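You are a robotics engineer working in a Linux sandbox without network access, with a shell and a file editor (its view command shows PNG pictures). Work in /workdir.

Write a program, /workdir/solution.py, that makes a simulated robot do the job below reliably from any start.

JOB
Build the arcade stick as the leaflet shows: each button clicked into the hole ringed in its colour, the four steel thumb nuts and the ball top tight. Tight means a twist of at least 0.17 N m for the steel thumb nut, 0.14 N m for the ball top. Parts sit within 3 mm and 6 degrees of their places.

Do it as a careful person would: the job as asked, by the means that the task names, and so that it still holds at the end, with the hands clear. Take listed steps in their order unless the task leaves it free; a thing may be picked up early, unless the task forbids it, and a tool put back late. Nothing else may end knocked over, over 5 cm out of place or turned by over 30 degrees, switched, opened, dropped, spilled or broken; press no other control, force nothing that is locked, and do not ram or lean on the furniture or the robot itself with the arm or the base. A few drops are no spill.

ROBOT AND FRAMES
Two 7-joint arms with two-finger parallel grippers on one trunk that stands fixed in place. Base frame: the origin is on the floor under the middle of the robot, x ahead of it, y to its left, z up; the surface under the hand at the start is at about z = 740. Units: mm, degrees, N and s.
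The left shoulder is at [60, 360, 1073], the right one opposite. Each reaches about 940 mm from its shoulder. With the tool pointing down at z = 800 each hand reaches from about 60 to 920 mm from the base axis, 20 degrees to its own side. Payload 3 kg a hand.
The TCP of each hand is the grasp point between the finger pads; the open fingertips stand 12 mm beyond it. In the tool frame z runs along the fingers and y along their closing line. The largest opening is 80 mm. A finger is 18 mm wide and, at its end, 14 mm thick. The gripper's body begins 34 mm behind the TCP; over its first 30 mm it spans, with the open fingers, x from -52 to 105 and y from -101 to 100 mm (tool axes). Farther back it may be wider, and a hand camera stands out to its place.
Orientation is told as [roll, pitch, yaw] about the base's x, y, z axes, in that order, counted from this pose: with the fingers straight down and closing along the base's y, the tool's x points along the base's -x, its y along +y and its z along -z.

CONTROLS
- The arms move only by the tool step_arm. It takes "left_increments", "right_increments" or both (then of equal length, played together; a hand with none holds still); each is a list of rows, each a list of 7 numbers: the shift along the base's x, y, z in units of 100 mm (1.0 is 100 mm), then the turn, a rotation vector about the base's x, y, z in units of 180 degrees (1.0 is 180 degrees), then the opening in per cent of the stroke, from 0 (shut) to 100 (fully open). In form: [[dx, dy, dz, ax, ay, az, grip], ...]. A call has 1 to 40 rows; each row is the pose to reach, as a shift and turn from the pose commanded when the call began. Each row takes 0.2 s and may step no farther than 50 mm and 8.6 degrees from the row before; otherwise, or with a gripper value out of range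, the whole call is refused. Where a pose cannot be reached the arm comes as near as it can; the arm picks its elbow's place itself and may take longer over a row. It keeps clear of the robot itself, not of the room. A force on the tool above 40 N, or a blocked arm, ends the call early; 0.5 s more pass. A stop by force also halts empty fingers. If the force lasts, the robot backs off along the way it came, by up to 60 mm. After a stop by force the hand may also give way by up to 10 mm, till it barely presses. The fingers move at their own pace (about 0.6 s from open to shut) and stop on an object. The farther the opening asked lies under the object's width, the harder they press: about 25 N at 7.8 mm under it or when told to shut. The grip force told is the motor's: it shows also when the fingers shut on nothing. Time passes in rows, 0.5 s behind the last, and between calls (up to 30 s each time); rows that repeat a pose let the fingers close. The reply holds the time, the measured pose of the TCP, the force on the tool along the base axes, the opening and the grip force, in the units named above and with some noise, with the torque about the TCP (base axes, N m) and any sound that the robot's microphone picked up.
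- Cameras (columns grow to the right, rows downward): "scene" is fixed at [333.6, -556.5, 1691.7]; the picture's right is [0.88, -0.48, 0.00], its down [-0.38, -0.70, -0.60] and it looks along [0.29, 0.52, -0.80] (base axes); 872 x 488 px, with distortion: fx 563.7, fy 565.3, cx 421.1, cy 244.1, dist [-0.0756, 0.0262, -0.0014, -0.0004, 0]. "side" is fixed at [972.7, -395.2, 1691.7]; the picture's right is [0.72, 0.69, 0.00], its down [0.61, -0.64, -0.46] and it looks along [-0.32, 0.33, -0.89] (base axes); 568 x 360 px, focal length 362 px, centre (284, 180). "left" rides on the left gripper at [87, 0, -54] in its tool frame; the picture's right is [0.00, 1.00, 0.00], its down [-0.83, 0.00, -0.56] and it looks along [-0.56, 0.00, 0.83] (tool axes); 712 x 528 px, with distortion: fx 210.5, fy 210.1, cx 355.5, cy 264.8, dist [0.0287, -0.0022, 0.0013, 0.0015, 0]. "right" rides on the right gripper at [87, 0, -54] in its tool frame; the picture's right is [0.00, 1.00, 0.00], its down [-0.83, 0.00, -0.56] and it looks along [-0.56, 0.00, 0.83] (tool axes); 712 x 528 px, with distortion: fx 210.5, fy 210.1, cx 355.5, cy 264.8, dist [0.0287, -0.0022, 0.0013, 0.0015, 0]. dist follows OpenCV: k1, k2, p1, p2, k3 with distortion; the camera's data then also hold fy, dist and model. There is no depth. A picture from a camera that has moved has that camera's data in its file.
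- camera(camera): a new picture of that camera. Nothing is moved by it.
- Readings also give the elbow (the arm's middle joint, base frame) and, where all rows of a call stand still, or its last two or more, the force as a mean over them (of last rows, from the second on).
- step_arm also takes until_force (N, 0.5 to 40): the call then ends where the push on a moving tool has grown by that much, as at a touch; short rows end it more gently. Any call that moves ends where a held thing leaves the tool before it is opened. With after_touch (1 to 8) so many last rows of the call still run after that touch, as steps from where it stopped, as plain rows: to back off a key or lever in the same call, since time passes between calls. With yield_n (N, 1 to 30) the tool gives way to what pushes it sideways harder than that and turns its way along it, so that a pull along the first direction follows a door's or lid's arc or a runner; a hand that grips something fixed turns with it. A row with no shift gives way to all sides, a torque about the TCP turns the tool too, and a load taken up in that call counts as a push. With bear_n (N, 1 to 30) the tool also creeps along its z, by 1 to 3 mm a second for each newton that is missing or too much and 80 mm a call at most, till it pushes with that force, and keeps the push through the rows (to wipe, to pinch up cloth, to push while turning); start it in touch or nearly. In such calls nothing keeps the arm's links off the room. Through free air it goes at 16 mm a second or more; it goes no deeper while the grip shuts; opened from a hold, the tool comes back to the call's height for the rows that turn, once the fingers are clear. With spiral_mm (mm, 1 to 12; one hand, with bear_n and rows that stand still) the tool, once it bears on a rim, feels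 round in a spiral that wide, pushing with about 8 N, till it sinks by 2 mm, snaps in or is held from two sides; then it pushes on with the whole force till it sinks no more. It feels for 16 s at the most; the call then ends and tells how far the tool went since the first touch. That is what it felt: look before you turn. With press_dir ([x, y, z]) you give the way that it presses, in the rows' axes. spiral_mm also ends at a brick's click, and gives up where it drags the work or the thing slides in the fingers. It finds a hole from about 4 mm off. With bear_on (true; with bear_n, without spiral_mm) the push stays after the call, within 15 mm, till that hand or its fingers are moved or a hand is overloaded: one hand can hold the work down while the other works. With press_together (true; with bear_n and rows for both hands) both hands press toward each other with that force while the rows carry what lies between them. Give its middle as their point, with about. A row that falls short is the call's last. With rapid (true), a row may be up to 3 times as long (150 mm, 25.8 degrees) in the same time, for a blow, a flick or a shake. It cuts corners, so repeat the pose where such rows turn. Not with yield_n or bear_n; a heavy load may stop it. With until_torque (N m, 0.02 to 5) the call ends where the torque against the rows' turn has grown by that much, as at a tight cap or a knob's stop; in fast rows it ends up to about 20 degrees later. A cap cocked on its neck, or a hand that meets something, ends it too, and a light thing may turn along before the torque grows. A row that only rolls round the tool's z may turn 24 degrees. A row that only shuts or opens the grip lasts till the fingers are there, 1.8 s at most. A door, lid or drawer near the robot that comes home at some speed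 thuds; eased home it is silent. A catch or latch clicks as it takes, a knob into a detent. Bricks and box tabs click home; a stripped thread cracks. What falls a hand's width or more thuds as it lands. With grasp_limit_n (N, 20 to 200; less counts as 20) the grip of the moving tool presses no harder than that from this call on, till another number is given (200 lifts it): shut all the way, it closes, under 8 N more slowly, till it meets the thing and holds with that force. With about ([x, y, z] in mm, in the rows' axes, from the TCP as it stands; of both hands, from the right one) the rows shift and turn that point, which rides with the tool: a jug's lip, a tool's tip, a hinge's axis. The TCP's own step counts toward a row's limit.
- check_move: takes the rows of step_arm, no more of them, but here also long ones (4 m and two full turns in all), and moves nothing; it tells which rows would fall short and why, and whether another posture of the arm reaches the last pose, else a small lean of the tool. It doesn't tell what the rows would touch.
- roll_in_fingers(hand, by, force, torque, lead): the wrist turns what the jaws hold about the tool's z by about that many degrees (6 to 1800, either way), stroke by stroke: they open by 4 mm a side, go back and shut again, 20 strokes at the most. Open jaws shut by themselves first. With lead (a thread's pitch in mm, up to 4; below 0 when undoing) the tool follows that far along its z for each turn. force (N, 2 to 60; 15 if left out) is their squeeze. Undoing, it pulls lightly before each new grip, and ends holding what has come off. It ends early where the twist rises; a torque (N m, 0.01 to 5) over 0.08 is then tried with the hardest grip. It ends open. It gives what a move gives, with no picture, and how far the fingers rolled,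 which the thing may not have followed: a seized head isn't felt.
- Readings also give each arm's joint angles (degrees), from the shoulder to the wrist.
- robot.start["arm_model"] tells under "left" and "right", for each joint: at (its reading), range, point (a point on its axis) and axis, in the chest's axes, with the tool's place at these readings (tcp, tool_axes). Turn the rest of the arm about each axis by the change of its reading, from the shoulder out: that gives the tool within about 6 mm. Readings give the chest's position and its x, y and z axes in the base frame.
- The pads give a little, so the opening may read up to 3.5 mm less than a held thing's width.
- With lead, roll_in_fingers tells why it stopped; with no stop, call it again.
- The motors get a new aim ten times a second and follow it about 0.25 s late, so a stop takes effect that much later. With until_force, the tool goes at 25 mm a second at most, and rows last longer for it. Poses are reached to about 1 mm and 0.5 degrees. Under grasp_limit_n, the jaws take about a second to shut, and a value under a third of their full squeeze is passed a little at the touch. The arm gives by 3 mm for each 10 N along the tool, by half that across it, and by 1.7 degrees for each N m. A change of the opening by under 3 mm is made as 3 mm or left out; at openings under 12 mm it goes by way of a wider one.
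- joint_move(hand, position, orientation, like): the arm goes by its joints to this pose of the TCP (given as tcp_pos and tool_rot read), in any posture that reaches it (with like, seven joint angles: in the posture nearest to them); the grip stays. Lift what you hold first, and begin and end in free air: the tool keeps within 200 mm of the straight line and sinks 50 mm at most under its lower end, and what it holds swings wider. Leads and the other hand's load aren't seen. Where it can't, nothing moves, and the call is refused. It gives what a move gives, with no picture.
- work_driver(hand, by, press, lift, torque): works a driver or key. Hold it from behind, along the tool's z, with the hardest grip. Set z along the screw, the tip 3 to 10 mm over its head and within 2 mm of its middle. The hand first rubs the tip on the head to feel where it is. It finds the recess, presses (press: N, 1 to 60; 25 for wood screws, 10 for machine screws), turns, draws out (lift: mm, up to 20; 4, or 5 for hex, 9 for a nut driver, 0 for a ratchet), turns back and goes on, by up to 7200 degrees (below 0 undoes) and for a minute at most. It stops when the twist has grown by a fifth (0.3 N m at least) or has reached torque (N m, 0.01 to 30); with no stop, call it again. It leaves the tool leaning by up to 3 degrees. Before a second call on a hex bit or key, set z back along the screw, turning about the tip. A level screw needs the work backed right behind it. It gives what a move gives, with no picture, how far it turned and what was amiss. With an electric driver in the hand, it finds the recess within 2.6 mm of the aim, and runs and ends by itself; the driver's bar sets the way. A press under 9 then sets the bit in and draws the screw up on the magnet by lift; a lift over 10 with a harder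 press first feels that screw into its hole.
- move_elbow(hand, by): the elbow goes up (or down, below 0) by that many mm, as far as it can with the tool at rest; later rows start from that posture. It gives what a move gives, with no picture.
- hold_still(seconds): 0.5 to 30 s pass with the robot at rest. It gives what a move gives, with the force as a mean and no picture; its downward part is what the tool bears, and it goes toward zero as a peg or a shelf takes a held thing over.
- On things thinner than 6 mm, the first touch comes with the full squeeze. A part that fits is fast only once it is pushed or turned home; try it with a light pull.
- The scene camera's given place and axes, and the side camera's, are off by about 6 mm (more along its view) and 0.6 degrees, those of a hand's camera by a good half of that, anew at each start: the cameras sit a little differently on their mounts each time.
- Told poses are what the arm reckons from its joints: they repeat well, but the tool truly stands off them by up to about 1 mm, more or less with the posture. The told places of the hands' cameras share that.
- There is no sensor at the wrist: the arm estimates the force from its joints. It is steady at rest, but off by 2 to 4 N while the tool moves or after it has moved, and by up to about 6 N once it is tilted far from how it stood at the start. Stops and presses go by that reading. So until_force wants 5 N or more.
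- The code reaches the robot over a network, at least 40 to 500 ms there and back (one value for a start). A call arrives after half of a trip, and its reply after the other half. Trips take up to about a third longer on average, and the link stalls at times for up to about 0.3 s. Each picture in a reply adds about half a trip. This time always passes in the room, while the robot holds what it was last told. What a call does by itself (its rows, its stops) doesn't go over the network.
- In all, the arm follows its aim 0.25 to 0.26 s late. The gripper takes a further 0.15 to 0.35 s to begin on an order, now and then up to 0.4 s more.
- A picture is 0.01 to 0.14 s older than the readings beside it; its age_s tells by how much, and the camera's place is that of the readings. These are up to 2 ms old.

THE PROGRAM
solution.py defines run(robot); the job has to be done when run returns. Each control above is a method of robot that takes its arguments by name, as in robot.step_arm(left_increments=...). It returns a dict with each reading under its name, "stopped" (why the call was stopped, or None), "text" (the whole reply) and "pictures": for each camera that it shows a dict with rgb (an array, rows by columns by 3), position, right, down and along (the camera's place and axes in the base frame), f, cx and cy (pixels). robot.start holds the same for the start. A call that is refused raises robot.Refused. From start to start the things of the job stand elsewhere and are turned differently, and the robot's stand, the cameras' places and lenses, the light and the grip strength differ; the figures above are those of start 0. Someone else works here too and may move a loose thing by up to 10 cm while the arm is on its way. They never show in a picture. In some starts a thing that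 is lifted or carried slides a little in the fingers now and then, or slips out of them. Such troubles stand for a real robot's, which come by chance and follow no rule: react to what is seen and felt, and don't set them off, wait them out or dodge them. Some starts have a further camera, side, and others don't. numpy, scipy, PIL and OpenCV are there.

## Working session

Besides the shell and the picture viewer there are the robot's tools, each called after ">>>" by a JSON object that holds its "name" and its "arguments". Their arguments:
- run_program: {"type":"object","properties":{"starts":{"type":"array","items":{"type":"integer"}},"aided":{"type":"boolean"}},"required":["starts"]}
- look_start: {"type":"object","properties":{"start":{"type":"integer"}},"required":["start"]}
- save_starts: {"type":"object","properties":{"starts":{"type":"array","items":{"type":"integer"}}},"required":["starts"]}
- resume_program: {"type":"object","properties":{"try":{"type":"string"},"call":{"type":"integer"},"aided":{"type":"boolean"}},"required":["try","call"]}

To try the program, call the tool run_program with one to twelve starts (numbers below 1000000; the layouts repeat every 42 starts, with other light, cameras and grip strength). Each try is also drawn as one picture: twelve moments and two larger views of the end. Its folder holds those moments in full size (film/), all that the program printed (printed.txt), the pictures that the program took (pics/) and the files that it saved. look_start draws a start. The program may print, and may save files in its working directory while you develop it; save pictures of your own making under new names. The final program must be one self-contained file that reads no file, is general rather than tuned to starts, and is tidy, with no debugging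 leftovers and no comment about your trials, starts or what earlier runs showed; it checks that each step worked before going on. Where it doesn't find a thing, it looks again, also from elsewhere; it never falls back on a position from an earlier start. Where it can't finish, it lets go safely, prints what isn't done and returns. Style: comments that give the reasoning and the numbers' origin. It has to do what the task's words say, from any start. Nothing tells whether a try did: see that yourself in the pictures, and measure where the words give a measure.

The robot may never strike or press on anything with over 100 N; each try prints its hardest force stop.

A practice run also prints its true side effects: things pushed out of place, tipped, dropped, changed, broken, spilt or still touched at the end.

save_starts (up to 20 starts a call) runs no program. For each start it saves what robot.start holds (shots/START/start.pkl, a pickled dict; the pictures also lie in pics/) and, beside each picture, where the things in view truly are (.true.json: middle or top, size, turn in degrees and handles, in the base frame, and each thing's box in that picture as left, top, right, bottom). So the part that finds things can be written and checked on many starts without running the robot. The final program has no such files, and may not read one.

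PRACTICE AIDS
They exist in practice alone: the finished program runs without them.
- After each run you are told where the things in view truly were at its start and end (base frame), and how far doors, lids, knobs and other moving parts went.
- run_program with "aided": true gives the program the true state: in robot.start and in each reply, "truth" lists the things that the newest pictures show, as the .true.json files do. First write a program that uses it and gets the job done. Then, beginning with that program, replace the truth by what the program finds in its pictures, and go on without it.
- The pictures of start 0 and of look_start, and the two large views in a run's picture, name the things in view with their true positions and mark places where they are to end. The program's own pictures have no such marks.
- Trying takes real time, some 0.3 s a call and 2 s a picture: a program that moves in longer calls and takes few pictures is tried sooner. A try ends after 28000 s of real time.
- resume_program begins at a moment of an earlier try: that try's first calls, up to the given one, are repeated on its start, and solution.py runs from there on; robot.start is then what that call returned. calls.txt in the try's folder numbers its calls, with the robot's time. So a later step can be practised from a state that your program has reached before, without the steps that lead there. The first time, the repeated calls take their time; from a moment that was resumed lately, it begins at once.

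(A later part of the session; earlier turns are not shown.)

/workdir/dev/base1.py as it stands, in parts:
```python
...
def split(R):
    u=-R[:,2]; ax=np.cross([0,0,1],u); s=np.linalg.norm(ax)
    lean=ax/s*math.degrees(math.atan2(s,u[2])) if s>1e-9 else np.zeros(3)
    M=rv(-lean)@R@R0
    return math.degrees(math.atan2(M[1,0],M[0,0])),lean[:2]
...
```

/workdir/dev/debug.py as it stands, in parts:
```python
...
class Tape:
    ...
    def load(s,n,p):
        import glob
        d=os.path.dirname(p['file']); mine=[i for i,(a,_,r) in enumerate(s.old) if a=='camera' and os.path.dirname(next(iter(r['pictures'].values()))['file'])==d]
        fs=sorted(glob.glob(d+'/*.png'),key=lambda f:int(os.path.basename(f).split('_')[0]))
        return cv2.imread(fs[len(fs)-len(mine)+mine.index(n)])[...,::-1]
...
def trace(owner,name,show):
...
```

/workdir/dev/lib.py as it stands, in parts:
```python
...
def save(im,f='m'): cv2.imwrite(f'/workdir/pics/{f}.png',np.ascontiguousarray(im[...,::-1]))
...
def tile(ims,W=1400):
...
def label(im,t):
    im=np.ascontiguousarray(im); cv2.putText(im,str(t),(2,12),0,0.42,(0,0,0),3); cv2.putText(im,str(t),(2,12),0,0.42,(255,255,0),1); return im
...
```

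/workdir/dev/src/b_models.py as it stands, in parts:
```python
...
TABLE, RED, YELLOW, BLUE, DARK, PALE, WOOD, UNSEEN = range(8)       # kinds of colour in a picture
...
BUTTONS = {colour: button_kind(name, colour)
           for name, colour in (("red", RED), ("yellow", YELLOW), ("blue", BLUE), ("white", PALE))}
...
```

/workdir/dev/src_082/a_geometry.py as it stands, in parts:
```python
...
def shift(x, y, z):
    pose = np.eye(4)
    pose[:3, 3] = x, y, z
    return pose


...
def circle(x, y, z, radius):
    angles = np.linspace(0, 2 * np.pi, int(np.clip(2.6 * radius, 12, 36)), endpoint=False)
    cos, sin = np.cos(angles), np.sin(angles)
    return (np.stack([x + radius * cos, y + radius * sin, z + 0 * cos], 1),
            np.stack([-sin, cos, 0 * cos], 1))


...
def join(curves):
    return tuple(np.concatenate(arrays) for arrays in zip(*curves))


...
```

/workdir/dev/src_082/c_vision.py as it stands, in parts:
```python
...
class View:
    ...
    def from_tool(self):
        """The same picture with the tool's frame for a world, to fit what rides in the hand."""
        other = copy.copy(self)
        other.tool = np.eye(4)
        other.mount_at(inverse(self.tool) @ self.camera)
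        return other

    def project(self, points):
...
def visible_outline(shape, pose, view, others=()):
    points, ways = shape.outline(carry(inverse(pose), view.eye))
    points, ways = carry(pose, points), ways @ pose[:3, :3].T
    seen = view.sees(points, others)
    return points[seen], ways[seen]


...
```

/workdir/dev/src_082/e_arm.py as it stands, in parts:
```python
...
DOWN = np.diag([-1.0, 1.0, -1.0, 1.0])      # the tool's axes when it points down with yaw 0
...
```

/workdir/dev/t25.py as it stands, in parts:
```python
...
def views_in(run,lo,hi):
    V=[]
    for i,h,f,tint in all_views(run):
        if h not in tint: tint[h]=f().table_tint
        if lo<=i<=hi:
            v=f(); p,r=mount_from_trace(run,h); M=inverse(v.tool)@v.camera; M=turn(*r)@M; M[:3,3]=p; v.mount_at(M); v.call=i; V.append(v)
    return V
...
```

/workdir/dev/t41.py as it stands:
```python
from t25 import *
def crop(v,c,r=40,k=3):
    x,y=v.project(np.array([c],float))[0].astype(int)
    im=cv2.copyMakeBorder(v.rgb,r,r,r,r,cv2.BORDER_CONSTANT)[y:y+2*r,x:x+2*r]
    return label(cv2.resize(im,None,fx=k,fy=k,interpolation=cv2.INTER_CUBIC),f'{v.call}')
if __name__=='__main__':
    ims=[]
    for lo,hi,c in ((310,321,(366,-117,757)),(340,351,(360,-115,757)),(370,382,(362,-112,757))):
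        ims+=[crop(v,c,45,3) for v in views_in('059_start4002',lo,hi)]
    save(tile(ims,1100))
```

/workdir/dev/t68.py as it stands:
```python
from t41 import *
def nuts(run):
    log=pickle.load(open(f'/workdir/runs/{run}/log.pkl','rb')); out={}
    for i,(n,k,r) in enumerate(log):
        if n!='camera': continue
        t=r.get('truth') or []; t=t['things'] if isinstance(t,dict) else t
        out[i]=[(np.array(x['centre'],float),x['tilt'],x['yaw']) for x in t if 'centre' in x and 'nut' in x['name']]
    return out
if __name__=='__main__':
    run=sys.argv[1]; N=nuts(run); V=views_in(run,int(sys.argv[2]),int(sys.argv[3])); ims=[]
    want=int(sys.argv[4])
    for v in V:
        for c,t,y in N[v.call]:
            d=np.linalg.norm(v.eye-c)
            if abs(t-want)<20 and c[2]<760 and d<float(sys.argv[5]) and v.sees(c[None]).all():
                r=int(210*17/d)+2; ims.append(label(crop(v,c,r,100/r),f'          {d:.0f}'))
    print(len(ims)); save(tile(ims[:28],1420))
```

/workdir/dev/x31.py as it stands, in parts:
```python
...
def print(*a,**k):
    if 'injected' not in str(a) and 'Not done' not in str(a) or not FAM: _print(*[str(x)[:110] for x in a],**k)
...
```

```bash
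cd /workdir/dev; cat jh.py fl.py; python3 fl.py 083_start124 205 214;  python3 fl.py 083_start124 255 273; python3 fl.py 083_start124 389 404
```

```text
import pickle,sys
L=pickle.load(open(f'../runs/{sys.argv[1]}/log.pkl','rb')); h=sys.argv[4] if len(sys.argv)>4 else 'right'
for i in range(int(sys.argv[2]),int(sys.argv[3])):
    n,k,r=L[i]
    if n=='check_move': print(i,r['text'][:200])
    elif r.get(h+'_tcp_pos'): print(i,n[:4],[round(x) for x in r[h+'_tcp_pos']],[round(x) for x in r[h+'_tool_rot']],[round(x) for x in r[h+'_joint angles']],round(r[h+'_elbow'][2]),'OOR' if 'out of reach' in r['text'] else '')
import pickle,sys
L=pickle.load(open(f'../runs/{sys.argv[1]}/log.pkl','rb'))
for i in range(int(sys.argv[2]),int(sys.argv[3])):
    n,k,r=L[i]; h=next((x for x in ('left','right') if x+'_increments' in k or k.get('hand')==x),None)
    if h and r.get(h+'_tcp_pos'): print(i,n[:4],len(k.get(h+'_increments',[])),r[h+'_tcp_pos'],r[h+'_tool_rot'],'F',r[h+'_contact_force'],'w',r[h+'_grip_width'],r.get('heard') or '',(r.get('stopped') or '')[:90])
205 step 2 [528.6, 61.5, 816.1] [0.2, 0.1, 72.2] F [1.7, -1.2, 0.6] w 21.0  
206 step 2 [528.8, 61.3, 813.3] [0.2, 0.1, 72.2] F [2.2, -1.0, 0.9] w 21.0  
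207 step 2 [528.7, 61.3, 813.3] [0.2, 0.1, 72.2] F [2.1, -1.0, 0.8] w 21.0  
208 step 26 [527.4, 61.2, 809.1] [0.2, 0.2, 72.2] F [1.0, 0.9, 5.7] w 21.0  
209 step 15 [527.7, 61.6, 808.4] [0.3, -0.2, 133.3] F [1.9, -1.0, 0.4] w 21.0  
210 step 16 [526.8, 61.6, 808.5] [0.1, 0.4, 72.4] F [1.8, -0.2, 0.3] w 30.9  
211 step 4 [527.2, 60.5, 808.8] [0.5, 0.3, 72.1] F [3.1, -1.4, 1.7] w 21.0  
212 step 14 [527.9, 61.3, 807.8] [0.3, -0.1, 133.1] F [1.9, -1.7, 1.0] w 21.0  
213 step 16 [527.6, 61.1, 807.5] [0.3, 0.3, 72.6] F [1.2, -0.3, 0.2] w 30.9  
255 step 2 [661.1, 63.9, 815.8] [0.4, -0.6, -130.5] F [0.3, 1.4, 1.0] w 21.0  
256 step 2 [661.1, 63.3, 813.5] [0.4, -0.6, -130.5] F [0.3, 2.4, 1.8] w 21.0  
257 step 2 [661.2, 63.3, 813.6] [0.4, -0.6, -130.5] F [0.5, 2.4, 1.7] w 21.0  
258 step 24 [661.4, 63.2, 810.4] [0.5, -0.6, -130.5] F [-1.1, -0.3, 4.5] w 21.0  
259 step 15 [662.2, 62.9, 810.7] [0.3, -1.0, -70.1] F [2.6, 2.0, 1.1] w 21.0  
260 step 14 [661.3, 63.0, 810.3] [0.7, -0.9, -130.8] F [-1.4, -0.2, -0.1] w 21.0  
261 step 40 [661.3, 63.1, 810.1] [0.3, -0.7, -130.6] F [-4.8, -5.4, 7.2] w 21.0  
262 step 12 [661.3, 63.0, 810.1] [0.3, -0.4, -130.5] F [-2.5, 0.0, 5.7] w 21.0  
263 step 15 [662.4, 62.9, 810.5] [0.6, -0.7, -69.8] F [3.0, -1.1, 3.5] w 21.0  
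264 step 14 [661.4, 63.2, 810.2] [0.5, -0.5, -130.6] F [2.0, 0.2, -1.8] w 21.0  
265 step 40 [662.0, 63.5, 810.3] [0.5, -0.2, -130.3] F [10.2, 4.1, 0.3] w 21.0  
266 step 31 [660.0, 64.2, 810.1] [0.3, -0.4, -130.3] F [-3.8, -2.2, 5.6] w 21.0  
267 step 15 [660.9, 63.7, 810.6] [0.5, -0.6, -69.9] F [3.4, 1.8, 0.6] w 21.0  
268 step 14 [660.0, 64.2, 810.2] [0.6, -0.6, -130.3] F [0.8, 1.1, 0.2] w 21.0  
269 step 16 [659.0, 62.4, 819.8] [0.7, -1.1, -130.7] F [4.4, 6.4, -10.8] w 21.0  stopped in row 6 (right hand): the force on the tool changed by as much as was asked; the 
270 step 4 [658.5, 62.5, 820.1] [0.7, -1.1, -130.6] F [-0.1, -0.3, 0.0] w 29.1  
271 step 15 [659.0, 61.3, 893.3] [0.7, -1.1, -130.7] F [1.6, 2.0, 0.2] w 29.1  
272 step 37 [659.7, 63.1, 883.1] [0.0, 0.3, -54.6] F [0.8, 0.7, -1.8] w 78.9  
389 step 3 [662.6, 62.6, 815.9] [-0.2, -0.2, -130.1] F [0.9, 1.1, -0.5] w 21.0  
390 step 2 [662.5, 62.4, 813.6] [-0.2, -0.2, -130.1] F [0.9, 1.4, -0.6] w 21.0  
391 step 22 [662.1, 62.5, 810.0] [-0.1, -0.1, -130.1] F [-2.5, -0.7, 5.2] w 21.0  
392 step 14 [663.2, 61.9, 810.4] [0.1, 0.0, -69.3] F [2.2, -1.1, 2.7] w 21.0  
393 step 14 [661.9, 62.5, 810.2] [-0.3, -0.3, -130.2] F [1.9, 1.8, -0.5] w 21.0  
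394 step 40 [662.3, 62.6, 810.1] [-0.2, -0.3, -130.2] F [-1.3, -2.4, 6.1] w 21.0  
395 step 11 [662.5, 62.6, 810.0] [-0.2, -0.1, -130.2] F [0.0, -0.6, 6.3] w 21.0  
396 step 14 [663.2, 61.9, 810.4] [0.1, -0.1, -69.1] F [3.6, -0.4, 2.1] w 21.0  
397 step 14 [662.1, 62.7, 810.0] [-0.2, -0.2, -130.2] F [1.1, 0.6, -0.8] w 21.0  
398 step 40 [662.3, 62.5, 809.8] [-0.1, 0.3, -130.3] F [7.7, 4.1, 2.8] w 21.0  
399 step 31 [662.2, 62.8, 809.8] [-0.2, 0.0, -130.3] F [0.1, 1.1, 3.9] w 21.0  
400 step 15 [662.8, 62.2, 810.3] [0.2, -0.1, -69.3] F [1.8, -1.9, 2.7] w 21.0  
401 step 14 [661.6, 62.9, 809.8] [-0.4, -0.2, -130.4] F [2.0, 1.0, -1.0] w 21.0  
402 step 17 [662.1, 62.8, 889.8] [-0.4, -0.1, -130.6] F [0.5, 0.3, -3.1] w 21.0  
403 step 23 [365.9, -0.3, 798.4] [-0.2, -0.1, 89.9] F [-0.2, 3.2, -0.9] w 21.0  
```

```bash
cd /workdir/dev; python3 fl.py 083_start124 290 297; python3 - <<'EOF'
import pickle
L=pickle.load(open('../runs/083_start124/log.pkl','rb'))
for i in (269,293,294):
    print(i,L[i][1].keys(),[[round(x,3) for x in r] for r in L[i][1]['right_increments'][-2:]]); print(L[i][2]['text'][:1200])
EOF
cat > t76.py <<'EOF'
from t68 import *
V=views_in('083_start124',240,390); ims=[]
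for v in V:
    if v.call in (244,248,251,254,282,285,289,291,334,337,340,383,388):
        ims.append(label(cv2.resize(v.rgb[200:440,236:476][::-1,::-1],None,fx=1.5,fy=1.5,interpolation=cv2.INTER_CUBIC),v.call))
save(tile(ims,1810))
EOF
python3 t76.py
```

```text
290 step 7 [661.5, 64.9, 836.3] [0.4, 1.2, 75.1] F [-1.7, 1.0, 0.4] w 31.5  
292 step 2 [661.5, 64.8, 835.4] [0.4, 1.2, 75.1] F [-0.1, 1.5, 0.8] w 31.5  
293 step 2 [662.0, 65.7, 835.6] [0.4, 1.2, 75.1] F [-0.5, 1.2, 0.8] w 31.5  
294 step 11 [661.8, 65.6, 813.6] [0.4, 1.2, 75.1] F [-0.2, -0.1, 1.0] w 31.5  
295 step 4 [661.8, 65.6, 813.6] [0.4, 1.2, 75.1] F [-0.3, 0.2, 1.2] w 39.6  
296 step 16 [662.1, 65.7, 894.1] [0.4, 1.1, 75.1] F [-1.1, 1.5, -1.7] w 39.6  
269 dict_keys(['right_increments', 'until_force']) [[0.0, 0.0, 0.749, 0.0, 0.0, 0.0, 0.0], [0.0, 0.0, 0.799, 0.0, 0.0, 0.0, 0.0]]
time_s: 596.6
left_tcp_pos: [330.5, 560.1, 1079.5]
left_tool_rot: [-0.1, -0.1, 0.1]
left_contact_force: [1.6, -1.6, 0.0]
left_moment: [0.15, 0.27, 0.02]
left_grip_width: 80.1
left_finger_force: 0.0
left_joint angles: [8.8, -50.9, -39.0, 151.8, -30.4, 74.2, -9.2]
left_elbow: [-135.1, 443.1, 1321.9]
right_tcp_pos: [659.0, 62.4, 819.8]
right_tool_rot: [0.7, -1.1, -130.7]
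right_contact_force: [4.4, 6.4, -10.8]
right_moment: [-0.12, 0.16, -0.08]
right_grip_width: 21.0
right_finger_force: 40.2
right_joint angles: [19.3, 53.8, 21.9, 77.3, -23.0, 54.1, -182.4]
right_elbow: [333.2, -232.0, 1198.0]
right joints allow a turn about the tool's z of: [330.0, -30.0]
chest position: [0.4, 0.3, 1073.0]
chest axes: [[1.0, 0.0, -0.0004], [0.0, 1.0, -0.0002], [0.0004, 0.0002, 1.0]]
stopped in row 6 (right hand): the force on the tool changed by as much as was asked; the commanded pose now lies on the row's line, as far along as the tool got
293 dict_keys(['right_increments']) [[0.006, 0.01, 0.0, -0.0, 0.0, 0.0, 40.0], [0.006, 0.01, 0.0, -0.0, 0.0, 0.0, 40.0]]
time_s: 670.5
left_tcp_pos: [330.1, 559.9, 1079.7]
left_tool_rot: [-0.1, -0.1, 0.1]
left_contact_force: [1.5, -1.8, 0.4]
left_moment: [0.05, 0.09, 0.03]
left_grip_width: 80.1
left_finger_force: 0.1
left_joint angles: [8.7, -50.9, -39.0, 151.8, -30.3, 74.2, -9.3]
left_elbow: [-134.0, 441.9, 1322.0]
right_tcp_pos: [662.0, 65.7, 835.6]
right_tool_rot: [0.4, 1.2, 75.1]
right_contact_force: [-0.5, 1.2, 0.8]
right_moment: [-0.06, -0.06, -0.02]
right_grip_width: 31.5
right_finger_force: 0.0
right_joint angles: [36.1, 50.8, -1.0, 76.2, 0.4, 54.2, -39.9]
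right_elbow: [300.9, -186.0, 1209.0]
right joints allow a turn about the tool's z of: [180.0, -190.0]
chest position: [-0.0, 0.1, 1073.0]
chest axes: [[1.0, 0.0, 0.0], [0.0, 1.0, 0.0], [0.0, 0.0, 1.0]]
294 dict_keys(['right_increments', 'until_force']) [[-0.002, -0.004, -0.196, -0.0, -0.0, -0.0, 40.0], [-0.003, -0.004, -0.216, -0.0, -0.0, -0.0, 40.0]]
time_s: 673.2
left_tcp_pos: [330.1, 559.9, 1079.7]
left_tool_rot: [-0.1, -0.1, 0.1]
left_contact_force: [1.4, -1.9, 0.7]
left_moment: [0.06, 0.08, 0.04]
left_grip_width: 80.1
left_finger_force: 0.0
left_joint angles: [8.7, -50.9, -39.0, 151.8, -30.3, 74.1, -9.3]
left_elbow: [-134.0, 441.9, 1322.0]
right_tcp_pos: [661.8, 65.6, 813.6]
right_tool_rot: [0.4, 1.2, 75.1]
right_contact_force: [-0.2, -0.1, 1.0]
right_moment: [0.01, 0.0, 0.08]
right_grip_width: 31.5
right_finger_force: 0.1
right_joint angles: [36.0, 52.9, -0.9, 75.7, 0.3, 52.6, -39.8]
right_elbow: [304.9, -183.9, 1197.9]
right joints allow a turn about the tool's z of: [180.0, -190.0]
chest position: [-0.0, 0.1, 1073.0]
chest axes: [[1.0, 0.0, 0.0], [0.0, 1.0, 0.0], [0.0, 0.0, 1.0]]
```

View /workdir/pics/m.png

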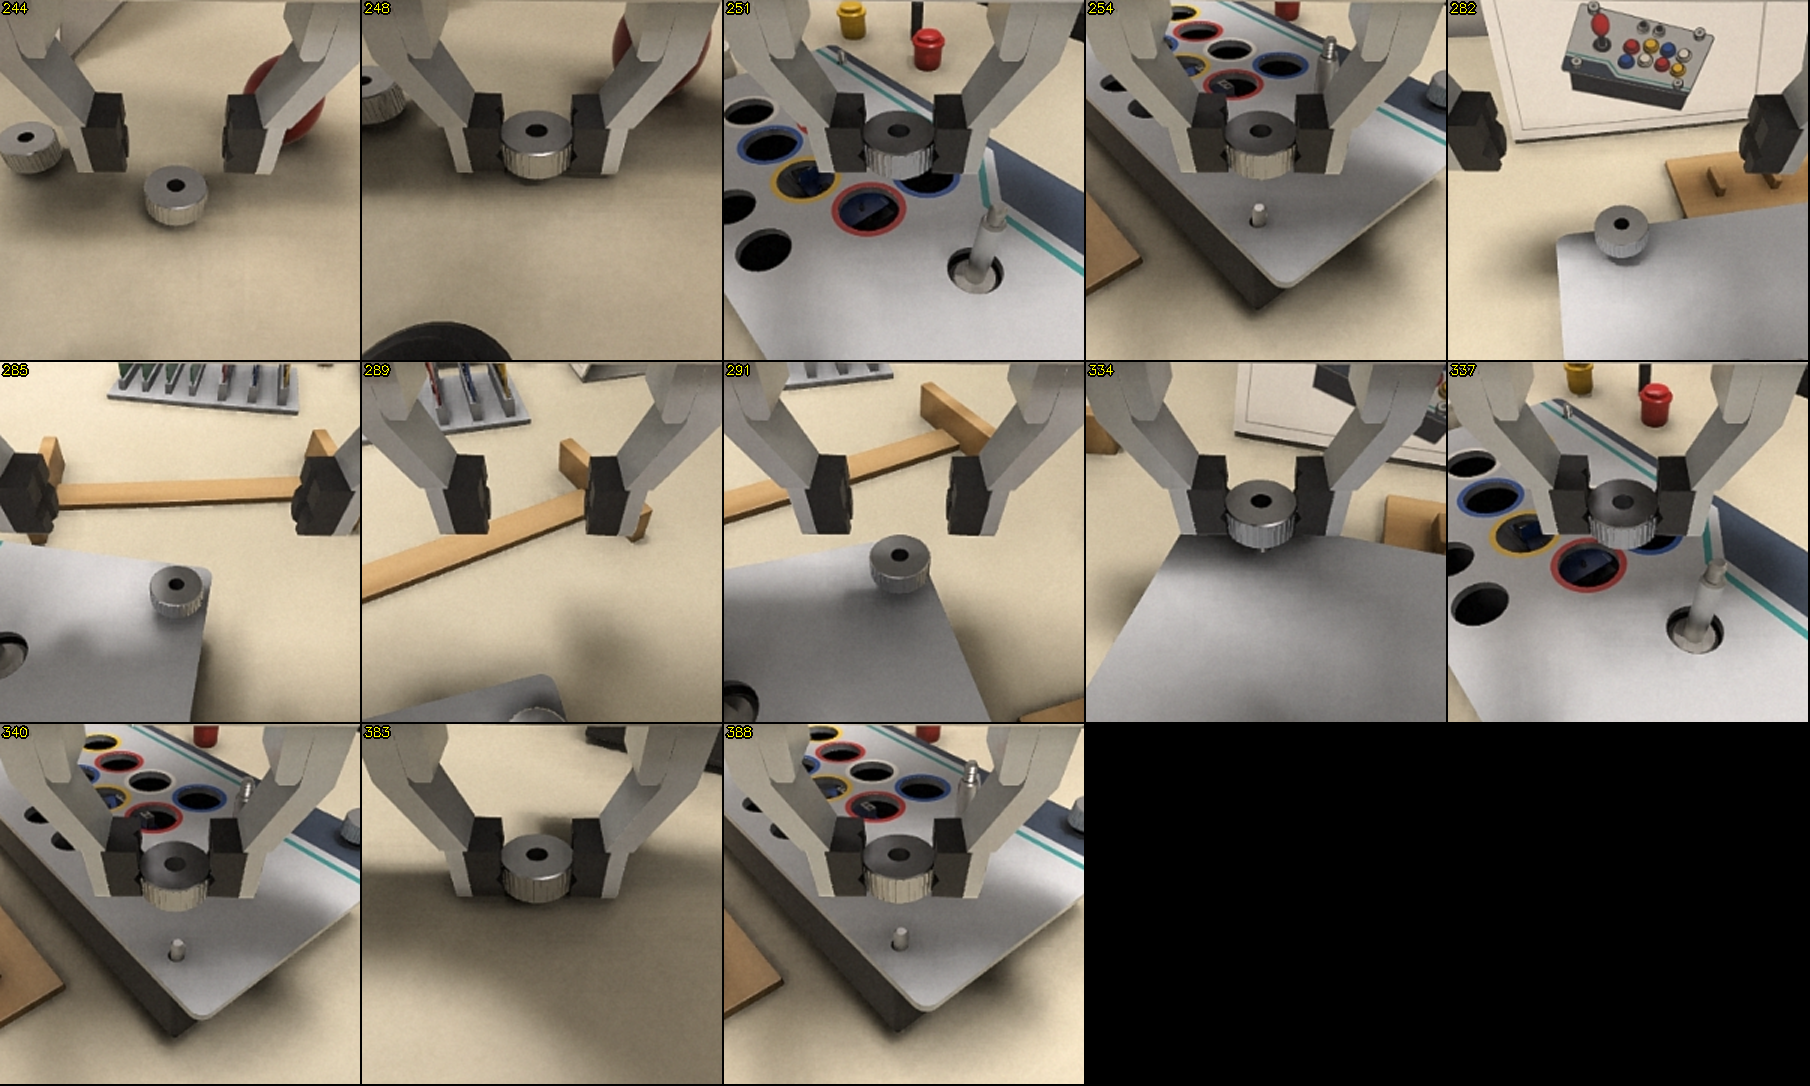

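```bash
cd /workdir/dev; python3 - <<'EOF'
import pickle,glob,re,numpy as np
L=pickle.load(open('../runs/083_start124/log.pkl','rb'))
for i in (269,270,271):
    print(i,[round(r[2]*100,1) for r in L[i][1]['right_increments']],L[i][2]['right_tcp_pos'],L[i][2]['stopped'])
for run in sorted(glob.glob('../runs/08[13]_*')):
    L=pickle.load(open(run+'/log.pkl','rb')); out=[]
    for l in open(run+'/trace.txt'):
        w=l.split()
        if len(w)>3 and w[2]=='start_thread':
            i=int(w[0]); h='left' if 'left_increments' in L[i][1] else 'right'; d=[float(x) for x in re.findall(r'-?[\d.]+',l.split(')')[1])[:6]]
            a,b=L[i][2][h+'_tcp_pos'],L[i+1][2][h+'_tcp_pos']
            out.append(f"{h[0]}{w[3][1:-2]} z{d[2]:.1f} F{d[5]:.0f} dz{b[2]-a[2]:+.1f}")
    print(run[-3:],' | '.join(out))
EOF
```

```text
269 [5.0, 10.0, 15.0, 20.0, 25.0, 30.0, 35.0, 39.9, 44.9, 49.9, 54.9, 59.9, 64.9, 69.9, 74.9, 79.9] [659.0, 62.4, 819.8] stopped in row 6 (right hand): the force on the tool changed by as much as was asked; the commanded pose now lies on the row's line, as far along as the tool got
270 [0.0, 0.0, 0.0, 0.0] [658.5, 62.5, 820.1] None
271 [4.7, 9.4, 14.0, 18.7, 23.4, 28.1, 32.8, 37.4, 42.1, 46.8, 51.5, 56.2, 60.8, 65.5, 70.2] [659.0, 61.3, 893.3] None
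113 l1 z5.6 F6 dz-1.1 | l1 z6.8 F6 dz-1.0 | r1 z6.6 F9 dz-1.0 | r1 z7.3 F8 dz-1.5 | l1 z6.7 F7 dz-1.1
114 r1 z5.8 F5 dz-1.0 | r1 z6.2 F4 dz-0.9 | r1 z6.2 F4 dz-0.8
115 l1 z5.9 F3 dz-0.8 | l1 z6.3 F5 dz-0.7 | r1 z5.6 F6 dz-0.8 | r1 z5.8 F5 dz-0.8
116 r1 z6.1 F5 dz-0.6 | r1 z6.0 F4 dz-0.9 | r1 z6.5 F8 dz-0.9 | r1 z5.6 F4 dz-0.7 | r1 z6.8 F4 dz-0.7
117 r1 z5.8 F7 dz-0.6 | r1 z5.6 F7 dz-0.9 | r1 z6.3 F10 dz-0.6 | r1 z5.8 F8 dz-0.8
118 l1 z6.1 F9 dz-0.5 | l1 z6.3 F7 dz-0.8 | r1 z6.8 F6 dz-1.0 | l1 z6.3 F8 dz-0.9 | r1 z7.1 F4 dz-0.9
119 r1 z5.8 F5 dz-0.9 | l1 z7.0 F8 dz-1.0 | r1 z6.0 F5 dz-0.8 | r1 z7.5 F7 dz-1.4 | r1 z5.4 F4 dz-0.8
120 r1 z5.9 F3 dz-0.9 | l1 z6.5 F7 dz-1.2 | r1 z6.6 F6 dz-0.9 | r1 z5.0 F4 dz-0.8 | r1 z6.0 F2 dz-0.7
121 r1 z6.3 F8 dz-1.1 | r1 z5.9 F5 dz-0.8 | r1 z5.9 F5 dz-0.8 | r1 z5.6 F5 dz-1.1 | r1 z6.6 F7 dz-0.9
122 r1 z6.4 F5 dz-0.4 | l1 z6.3 F8 dz-0.9 | r1 z6.6 F7 dz-0.4 | r1 z5.4 F4 dz-0.2 | r1 z5.5 F3 dz-0.5
123 r1 z6.5 F5 dz-0.5 | l1 z6.1 F4 dz-0.7 | r1 z5.9 F4 dz-0.5 | r1 z5.7 F4 dz-0.5 | r1 z6.5 F4 dz-0.4
124 l1 z5.8 F6 dz-0.7 | r1 z7.0 F4 dz+0.3 | r3.8 z6.8 F6 dz+0.4 | r5.5 z6.8 F6 dz+0.5 | r1 z6.5 F-2 dz+0.5 | r3.8 z6.6 F0 dz+0.5 | r5.5 z7.0 F-0 dz+0.2 | r1 z6.5 F5 dz+0.4 | r3.8 z6.5 F6 dz+0.4 | r5.5 z6.3 F4 dz+0.5
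125 r1 z6.3 F9 dz-1.9 | r1 z5.2 F6 dz-1.4 | r1 z5.9 F7 dz-0.9 | r1 z4.9 F6 dz-1.3 | r1 z4.8 F4 dz-1.2
126 l1 z6.3 F8 dz-0.9 | l1 z6.7 F6 dz-2.0 | r1 z6.2 F5 dz-1.2 | r1 z5.9 F4 dz-0.6 | r1 z6.5 F4 dz-0.9
127 l1 z5.9 F7 dz-1.3 | l1 z6.1 F4 dz-1.0 | r1 z6.6 F9 dz-1.0 | r1 z6.7 F6 dz+0.0 | r3.8 z6.5 F6 dz-0.7 | r1 z8.0 F7 dz-1.0
128 l1 z6.3 F4 dz-0.4 | l1 z6.1 F5 dz-0.7 | r1 z6.1 F7 dz-0.5 | r1 z5.6 F6 dz-0.6 | r1 z6.3 F4 dz-0.4
```

```bash
cd /workdir/dev; python3 - <<'EOF'
import pickle,glob,re,numpy as np
for run in sorted(glob.glob('../runs/083_*')):
    L=pickle.load(open(run+'/log.pkl','rb')); out=[]
    for l in open(run+'/trace.txt'):
        w=l.split()
        if len(w)>3 and w[2]=='start_thread':
            i=int(w[0]); h='left' if 'left_increments' in L[i][1] else 'right'
            z=lambda k:L[k][2][h+'_tcp_pos'][2]; F=lambda k:L[k][2][h+'_contact_force'][2]
            try: out.append(f"{h[0]} first {z(i+1)-z(i):+.1f} F{F(i):.0f}>{F(i+1):.0f} later "+' '.join(f'{z(k+1)-z(k):+.1f}(F{F(k+1):.0f})' for k in (i+3,i+6,i+9,i+12))+' open-back '+' '.join(f'{z(k+1)-z(k):+.1f}' for k in (i+1,i+4,i+7)))
            except Exception as e: pass
    print(run[-3:]); print('   '+'\n   '.join(out[:5] if run[-3:]!='124' else out[:1]))
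EOF
```

```text
121
   r first -1.1 F8>0 later -0.9(F2) -0.9(F2) -1.0(F1) -0.9(F0) open-back +1.0 +0.1 -0.1
   r first -0.8 F5>2 later -0.5(F1) -0.7(F0) -1.3(F0) -0.8(F1) open-back -0.1 -0.1 +0.1
   r first -0.8 F5>1 later -0.9(F0) -0.7(F0) -0.9(F4) -0.6(F0) open-back +0.8 +0.1 +0.7
   r first -1.1 F5>2 later -1.0(F1) -1.1(F0) -0.9(F1) -1.1(F1) open-back -0.1 +0.9 +0.8
   r first -0.9 F7>2 later -0.9(F2) -0.8(F2) -0.8(F2) -0.7(F1) open-back -0.4 +0.8 -0.4
122
   r first -0.4 F5>1 later -0.4(F0) -0.4(F-0) -0.3(F-0) -0.3(F3) open-back -1.1 -0.3 -0.4
   l first -0.9 F8>3 later -0.8(F2) -0.9(F2) -1.0(F2) -0.8(F2) open-back -0.4 +0.2 +0.5
   r first -0.4 F7>0 later -0.5(F2) -0.5(F-2) -0.2(F-1) -0.4(F-0) open-back -0.2 -0.7 -0.3
   r first -0.2 F4>3 later -0.5(F0) -0.4(F0) -0.3(F3) -0.3(F2) open-back -0.8 -0.1 -0.1
   r first -0.5 F3>0 later -0.8(F-2) +0.0(F-1) -0.4(F-0) -0.5(F3) open-back -0.7 -0.4 -0.9
123
   r first -0.5 F5>-0 later -0.5(F1) -0.5(F-0) -0.5(F-1) -0.7(F0) open-back -0.5 -0.7 -0.6
   l first -0.7 F4>1 later -0.4(F-1) -0.5(F3) -0.5(F2) -0.3(F-0) open-back -0.3 -1.1 -0.4
   r first -0.5 F4>0 later -0.4(F-2) -0.5(F-1) -0.3(F0) -0.9(F1) open-back +0.0 -0.7 +0.5
   r first -0.5 F4>-1 later -0.2(F-1) -0.4(F-0) -0.6(F-1) -0.4(F1) open-back -0.7 +0.4 -0.2
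   r first -0.4 F4>2 later -0.4(F3) -0.4(F-1) -0.4(F-1) -0.2(F2) open-back -0.2 -0.3 -0.4
124
   l first -0.7 F6>0 later -1.0(F1) -0.4(F0) -0.9(F1) -0.3(F0) open-back +0.1 -0.3 +0.5
125
   r first -1.9 F9>0 later -1.6(F1) -1.8(F-2) -1.6(F2) -1.5(F1) open-back +1.0 +1.2 +1.4
   r first -1.4 F6>0 later -1.4(F-1) -1.3(F6) -1.2(F0) -1.4(F1) open-back +0.6 +0.9 -0.7
   r first -0.9 F7>1 later -1.2(F0) -1.0(F1) -1.2(F0) -0.9(F2) open-back +0.1 +0.7 +0.3
   r first -1.3 F6>1 later -1.5(F1) -1.4(F-0) -1.5(F1) -1.4(F1) open-back +0.0 +1.3 +1.3
   r first -1.2 F4>0 later -1.2(F-0) -1.5(F0) -1.2(F1) -0.8(F-0) open-back -0.5 +0.3 +0.3
126
   l first -0.9 F8>1 later -0.6(F3) -0.8(F2) -0.8(F0) -0.9(F1) open-back -0.1 +0.1 +0.1
   l first -2.0 F6>3 later -0.3(F1) -0.8(F2) -0.9(F2) -0.6(F1) open-back +0.8 +0.4 -0.4
   r first -1.2 F5>-3 later -1.0(F-0) -0.8(F0) -1.0(F-1) -0.7(F0) open-back +0.8 +0.2 +0.6
   r first -0.6 F4>1 later -0.7(F-1) -0.6(F-1) -0.8(F-2) -0.8(F-1) open-back +0.0 -0.5 -0.9
   r first -0.9 F4>0 later -0.6(F-0) -0.7(F-0) -0.5(F-1) -0.5(F0) open-back -0.4 -0.3 +0.1
127
   l first -1.3 F7>0 later -1.1(F0) -1.0(F-0) -1.3(F-1) -0.8(F-0) open-back +0.7 -0.1 +0.4
   l first -1.0 F4>-2 later -1.7(F-0) -1.4(F-0) -1.2(F-4) -1.2(F-2) open-back +0.8 +1.0 +0.1
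   r first -1.0 F9>1 later -0.8(F0) -0.7(F1) -0.8(F1) -0.9(F1) open-back +0.3 +0.0 +0.0
   r first +0.0 F6>1 later +0.0(F6) -0.1(F0) +0.0(F1) +0.4(F-1) open-back -0.2 -0.7 -0.7
   r first -0.7 F6>3 later -0.7(F1) -0.8(F0) -1.1(F0) -1.0(F2) open-back -0.2 +0.4 -0.3
128
   l first -0.4 F4>-2 later -0.1(F-1) -0.4(F-1) -0.4(F3) -0.4(F-0) open-back -0.7 +0.1 -0.3
   l first -0.7 F5>-2 later -0.3(F1) -0.7(F-1) -0.4(F-0) -0.5(F0) open-back -0.1 -0.8 -0.2
   r first -0.5 F7>-0 later -0.5(F1) -0.5(F1) -0.4(F1) -0.7(F0) open-back +0.6 +0.1 -0.7
   r first -0.6 F6>1 later -0.7(F0) -0.5(F1) -0.5(F1) -0.7(F1) open-back +0.0 -0.7 -0.4
   r first -0.4 F4>1 later +0.0(F-1) -0.3(F2) -0.3(F1) -0.3(F2) open-back -0.8 -0.1 -0.1
```

```bash
cd /workdir/dev; grep -n "TROUBLE\|feels_twist" /workdir/runs/083_start123/trace.txt /workdir/runs/083_start126/trace.txt | cut -c1-170; a=$(grep -m1 "lower TROUBLE" /workdir/runs/083_start123/trace.txt | cut -d' ' -f1); awk -v a=$((a-85)) -v b=$((a+260)) '$1>=a && $1<=b' /workdir/runs/083_start123/trace.txt | grep -v "lift_elbow\|take_stock" | cut -c1-140
```

```text
/workdir/runs/083_start123/trace.txt:104:245 476s feels_twist True ['fingers rolled: 1.0', 'strokes: 2']
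/workdir/runs/083_start123/trace.txt:128:310 648s feels_twist True ['fingers rolled: 2.0', 'strokes: 2']
/workdir/runs/083_start123/trace.txt:144:359 774s feels_twist True ['fingers rolled: 2.0', 'strokes: 2']
/workdir/runs/083_start123/trace.txt:159:407 899s feels_twist True ['fingers rolled: 2.0', 'strokes: 2']
/workdir/runs/083_start123/trace.txt:230:588 1132s lower TROUBLE the white button does not go in
/workdir/runs/083_start123/trace.txt:231:588 1132s mount TROUBLE the white button does not go in
/workdir/runs/083_start123/trace.txt:262:700 1272s lower TROUBLE the white button does not go in
/workdir/runs/083_start123/trace.txt:263:700 1272s mount TROUBLE the white button does not go in
/workdir/runs/083_start123/trace.txt:422:1051 1863s feels_twist True ['fingers rolled: 1.0', 'strokes: 2']
/workdir/runs/083_start126/trace.txt:67:186 440s feels_twist True ['fingers rolled: 2.0', 'strokes: 2']
/workdir/runs/083_start126/trace.txt:85:238 594s feels_twist True ['fingers rolled: 2.0', 'strokes: 2']
/workdir/runs/083_start126/trace.txt:101:289 741s feels_twist False ['fingers rolled: 60.0', 'strokes: 1']
/workdir/runs/083_start126/trace.txt:102:295 763s feels_twist False ['fingers rolled: 60.0', 'strokes: 1']
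/workdir/runs/083_start126/trace.txt:103:301 785s feels_twist False ['fingers rolled: 60.0', 'strokes: 1']
/workdir/runs/083_start126/trace.txt:119:355 941s feels_twist True ['fingers rolled: 22.0', 'strokes: 2']
/workdir/runs/083_start126/trace.txt:302:716 1691s feels_twist True ['fingers rolled: 2.0', 'strokes: 2']
505 1042s check_held [ 2.14  0.01 37.06] [ 0.23  0.35 75.37] 0.64 w23.0
505 1042s locate (691.0,-48.3,740.3) y-90.9 t0.0
507 1044s check_held [ 2.14  0.01 37.09] [ 0.23  0.35 75.37] 0.61 w23.0
512 1050s touch left 23.9 (672.5,-67.3,826.7) y149.8 t0.6 F[-0.5 -0.3  1.2] stop 
517 1056s touch left 23.6 (672.1,-67.9,826.4) y149.3 t0.6 F[-0.1 -1.5 -0.4] stop 
521 1060s touch left 23.8 (670.9,-67.5,826.6) y149.8 t0.8 F[-0.7 -1.5  1.1] stop 
526 1065s touch left 23.7 (670.2,-67.5,826.5) y149.3 t0.1 F[-1.1 -1.7  1.3] stop 
530 1070s touch left 24.1 (670.6,-66.6,826.9) y149.3 t0.6 F[-0.5 -3.3  0.3] stop 
535 1075s touch left 24.1 (670.6,-66.3,826.9) y149.8 t0.1 F[ 0.6 -0.8 -0.5] stop 
540 1081s touch left 23.9 (672.5,-66.9,826.7) y149.3 t0.6 F[-1.1  0.5 -1.8] stop 
544 1085s touch left 23.5 (672.5,-67.7,826.3) y149.8 t0.1 F[ 0.4  0.2 -1.8] stop 
549 1090s touch left 23.6 (671.6,-68.4,826.4) y149.3 t0.6 F[ 0.2 -1.5  0.1] stop 
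554 1096s touch left 24.2 (671.1,-68.4,827.0) y149.6 t0.3 F[ 0.8 -1.9  1.4] stop 
559 1101s touch left 24.1 (670.0,-68.2,826.9) y149.6 t0.4 F[-1.1  0.   0.8] stop 
563 1106s touch left 24.1 (669.5,-67.2,826.9) y149.6 t0.4 F[-2.3 -2.1  1.2] stop 
568 1111s touch left 24.2 (669.7,-66.4,827.0) y149.1 t0.4 F[-0.2 -1.5 -0.5] stop 
573 1116s touch left 24.2 (670.7,-65.4,827.0) y149.6 t0.4 F[-0.6 -1.4 -1.6] stop 
578 1122s touch left 24.2 (671.8,-65.6,827.0) y149.6 t0.4 F[-0.8 -0.9  0.2] stop 
583 1127s touch left 24.2 (672.4,-65.9,827.0) y149.6 t0.4 F[-0.4 -0.4 -0.5] stop 
588 1132s touch left 23.6 (673.2,-67.4,826.4) y149.6 t0.4 F[-2.1 -0.9  0. ] stop 
588 1132s lower TROUBLE the white button does not go in
588 1132s mount TROUBLE the white button does not go in
593 1147s touch left 9.0 (460.5,62.3,777.2) y105.0 t0.4 F[-1.8 -1.4  0.4] stop 
594 1149s put_down ok
603 1165s recover done
604 1165s best_grasp white button mounting=True right cost 2.7 w23.2 at (461.1,60.5,777.0) y89.6 t0.0 to (672.7,-68.0,804.7) y149.1 t0.0
607 1169s follow (459.8,61.7,740.7) y29.6 t0.0 0.81 e0.97 True
609 1172s follow (459.8,61.6,740.3) y29.6 t0.0 0.46 e0.80 True
612 1176s touch left 0.6 (460.0,61.1,777.9) y90.1 t0.1 F[-0.3 -1.7 -0.7]  
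614 1178s fit_held [ 1.1   0.18 37.47] [ 0.04  0.12 60.41] 0.60 w23.0 f35.3
614 1178s pick ok
617 1183s check_held [ 1.1   0.19 37.69] [ 0.04  0.12 60.41] 0.72 w23.0
617 1183s locate (690.9,-48.3,740.4) y-90.8 t0.0
619 1185s check_held [ 1.1   0.19 37.73] [ 0.04  0.12 60.41] 0.60 w23.0
624 1191s touch left 23.0 (671.8,-67.5,826.6) y149.8 t0.1 F[-0.3 -0.3 -0.1] stop 
629 1197s touch left 22.9 (672.9,-67.7,826.5) y149.8 t0.1 F[-0.3 -2.1 -1.4] stop 
634 1202s touch left 23.1 (672.1,-68.4,826.7) y149.2 t0.1 F[ 0.3 -0.9  0.6] stop 
639 1207s touch left 23.3 (671.1,-67.4,826.9) y149.8 t0.1 F[-0.2 -1.2  0.1] stop 
644 1212s touch left 23.3 (670.8,-67.0,826.9) y149.2 t0.1 F[ 0.3 -0.9  0.6] stop 
649 1218s touch left 23.1 (672.6,-67.7,826.7) y149.7 t0.1 F[-1.4 -2.3 -1.7] stop 
654 1223s touch left 23.7 (671.6,-66.4,827.3) y149.7 t0.1 F[-1.2 -1.4  1. ] stop 
659 1229s touch left 22.9 (673.3,-68.0,826.5) y149.7 t0.1 F[-0.5 -1.4  0.2] stop 
664 1234s touch left 22.9 (672.3,-69.0,826.5) y149.2 t0.1 F[ 0.2 -1.6  2.3] stop 
668 1238s touch left 23.1 (672.1,-68.7,826.7) y149.7 t0.5 F[-1.8 -0.6 -0.6] stop 
673 1243s touch left 23.7 (670.3,-68.7,827.3) y149.7 t0.3 F[-0.6 -1.4  0. ] stop 
677 1248s touch left 23.2 (670.7,-67.2,826.8) y149.2 t0.2 F[ 0.3 -2.9  0. ] stop 
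682 1253s touch left 23.2 (670.6,-67.2,826.8) y149.7 t0.2 F[-0.8 -1.4 -0.4] stop 
687 1258s touch left 23.6 (671.1,-65.6,827.2) y149.7 t0.3 F[-0.8 -0.4  1.4] stop 
691 1263s touch left 23.5 (671.9,-66.0,827.1) y149.7 t0.2 F[-0.7  0.7 -1. ] stop 
695 1267s touch left 23.5 (672.9,-66.1,827.1) y149.2 t0.4 F[-2.2 -2.3 -0.7] stop 
700 1272s touch left 23.3 (673.7,-67.0,826.9) y149.7 t0.2 F[-0.8 -0.4 -0.6] stop 
700 1272s lower TROUBLE the white button does not go in
700 1272s mount TROUBLE the white button does not go in
705 1287s touch left 9.0 (461.1,61.4,777.8) y90.2 t0.2 F[-0.6 -0.8 -0.8] stop 
706 1288s put_down ok
715 1304s recover done
716 1304s best_grasp white button mounting=True right cost 2.7 w23.2 at (460.8,60.3,777.0) y89.8 t0.0 to (672.6,-68.0,804.8) y149.2 t0.0
719 1309s follow (460.6,63.0,740.5) y29.8 t0.0 0.84 e1.00 True
721 1312s follow (460.7,62.9,740.0) y29.8 t0.0 0.48 e0.82 True
724 1316s touch left 0.0 (460.9,62.6,777.0) y90.0 t0.4 F[-0.4 -1.1  0.4]  
726 1318s fit_held [ 1.36  0.   37.25] [ 0.09  0.51 60.15] 0.50 w23.2 f34.8
726 1318s pick ok
729 1322s check_held [ 1.36  0.   37.23] [ 0.09  0.51 60.15] 0.61 w23.2
729 1322s locate (690.9,-48.0,740.3) y-90.9 t0.0
731 1324s check_held [ 1.36 -0.   37.3 ] [ 0.09  0.51 60.15] 0.62 w23.2
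736 1331s touch left 23.5 (671.9,-67.3,826.5) y149.5 t0.8 F[-1.  -1.4  2. ] stop 
741 1336s touch left 23.5 (671.8,-67.4,826.5) y149.1 t0.4 F[ 0.2  0.1 -1.7] stop 
746 1341s touch left 23.5 (671.9,-68.5,826.5) y149.5 t0.5 F[-0.2 -1.   0. ] stop 
751 1346s touch left 23.5 (671.5,-67.4,826.5) y149.1 t0.6 F[-1.5 -1.6  0.1] stop 
756 1352s touch left 23.6 (670.8,-67.0,826.6) y149.1 t0.3 F[-1.2 -1.8 -0.5] stop 
761 1357s touch left 24.0 (672.1,-65.9,827.0) y149.6 t0.6 F[-2.9 -0.3  0.9] stop 
766 1362s touch left 23.4 (673.0,-67.0,826.4) y149.1 t0.6 F[-1.6  0.   0.3] stop 
773 1372s touch left 4.2 (673.3,-68.3,807.1) y149.5 t0.4 F[-0.9 -2.6  0.3] stop 
773 1372s lower ok
774 1374s click ok
775 1376s mount ok
776 1376s best_grasp blue button mounting=True right cost 1.0 w23.2 at (762.6,-261.4,777.1) y75.0 t0.0 to (710.1,-106.3,804.7) y89.1 t0.0
779 1381s follow (762.9,-260.8,740.3) y-0.0 t0.0 0.93 e0.93 True
781 1384s follow (762.9,-260.8,739.7) y-0.0 t0.0 0.84 e0.86 True
784 1388s touch left 0.1 (763.4,-260.9,776.8) y74.8 t0.1 F[ 0.3 -1.5  1.5]  
786 1390s fit_held [ 0.97  0.05 37.36] [ 0.12  0.27 74.73] 0.72 w23.2 f35.0
786 1390s pick ok
789 1397s check_held [ 0.98  0.05 37.5 ] [ 0.12  0.27 74.73] 0.63 w23.0
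789 1397s locate (691.8,-47.6,740.3) y-90.8 t0.0
791 1399s check_held [ 0.99  0.05 37.64] [ 0.12  0.27 74.73] 0.65 w23.0
796 1406s touch left 20.7 (711.3,-105.5,824.1) y88.6 t0.4 F[-1.5 -4.6  0.9] stop 
801 1412s touch left 3.4 (711.2,-105.9,806.8) y89.0 t0.4 F[-1.8 -1.7  6.2]  
801 1412s lower ok
802 1414s click ok
803 1416s mount ok
804 1416s best_grasp red button mounting=True right cost 2.2 w23.2 at (700.7,-283.7,776.9) y60.0 t0.0 to (673.0,-105.3,804.7) y44.2 t0.0
807 1420s follow (701.1,-282.9,740.3) y-0.0 t0.0 0.95 e0.97 True
809 1423s follow (701.1,-283.0,739.8) y-0.0 t0.0 0.86 e0.88 True
812 1427s touch left -0.1 (701.5,-284.0,776.7) y59.9 t0.1 F[-1.3 -2.1  0.8]  
814 1429s fit_held [ 0.09 -0.09 37.68] [ 0.04  0.16 59.93] 0.69 w23.2 f34.9
814 1429s pick ok
817 1434s check_held [ 0.09 -0.09 37.7 ] [ 0.04  0.16 59.93] 0.58 w23.2
817 1434s locate (692.3,-48.3,740.3) y-90.8 t0.0
819 1437s check_held [ 0.1  -0.09 37.76] [ 0.04  0.16 59.93] 0.64 w23.2
824 1445s touch left 3.9 (673.6,-106.4,807.4) y44.1 t0.3 F[-1.3 -2.4  0.9] stop 
824 1445s lower ok
825 1447s click ok
826 1449s mount ok
827 1449s best_grasp white button mounting=True right cost 2.6 w23.2 at (841.4,-278.5,777.0) y15.0 t0.0 to (704.9,-144.5,804.7) y104.2 t0.0
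830 1453s follow (842.2,-278.5,739.9) y-0.0 t0.0 0.67 e0.76 True
832 1455s follow (842.3,-278.6,739.7) y-0.0 t0.0 0.58 e0.72 True
835 1460s touch left -0.0 (842.3,-278.3,776.7) y15.0 t0.4 F[ 0.  -1.3  1.8]  
837 1461s fit_held [ 0.44 -0.06 37.23] [ 0.32 -0.18 14.98] 0.49 w23.0 f34.9
837 1461s pick ok
840 1469s check_held [ 0.44 -0.06 37.34] [ 0.32 -0.18 14.98] 0.62 w23.0
840 1469s locate (691.3,-47.9,740.3) y-90.8 t0.0
842 1472s check_held [ 0.43 -0.07 37.32] [ 0.32 -0.18 14.98] 0.60 w23.0
```

```bash
cd /workdir/dev; cat > t76.py <<'EOF'
from t68 import *
V=views_in('083_start123',490,845); ims=[]
H={502:2.14,507:2.14,614:1.1,619:1.1,726:1.36,731:1.36,837:0.44,842:0.43}
print([v.call for v in V])
for v in V:
    if v.call in H or v.call in (505,729):
        b=v.from_tool(); K=BUTTONS[PALE]; x=H.get(v.call,2.14 if v.call==505 else 1.36)
        pose=shift(x,0,37.3)@DOWN
        pts=visible_outline(K.shape,pose,b)[0]
        im=cv2.resize(v.rgb[215:375,286:426],None,fx=2.6,fy=2.6,interpolation=cv2.INTER_CUBIC)
        for p in b.project(pts): cv2.circle(im,(int((p[0]-286+0.5)*2.6),int((p[1]-215+0.5)*2.6)),1,(255,0,0),-1)
        ims.append(label(np.ascontiguousarray(im[::-1,::-1]),v.call))
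save(tile(ims,1840))
EOF
python3 t76.py; grep "^49[0-9]\|^50[0-4]" /workdir/runs/083_start123/trace.txt | cut -c1-150
```

```text
[495, 497, 502, 505, 507, 597, 600, 603, 607, 609, 614, 617, 619, 709, 712, 715, 719, 721, 726, 729, 731, 779, 781, 786, 789, 791, 807, 809, 814, 817, 819, 830, 832, 837, 840, 842]
490 1022s click ok
491 1024s mount ok
492 1024s best_grasp white button mounting=True right cost 2.7 w23.2 at (448.7,-134.4,777.2) y75.0 t0.0 to (673.1,-67.5,804.7) y149.2 t0.0
495 1028s follow (448.8,-133.5,740.6) y0.0 t0.0 1.00 e1.00 True
497 1031s follow (448.8,-133.6,740.1) y0.0 t0.0 0.72 e0.83 True
500 1035s touch left 0.2 (449.2,-133.5,777.3) y75.4 t0.3 F[-0.5 -2.4  0.6]  
502 1037s fit_held [ 2.15  0.01 37.17] [ 0.23  0.35 75.37] 0.56 w23.0 f35.1
502 1037s pick ok
```

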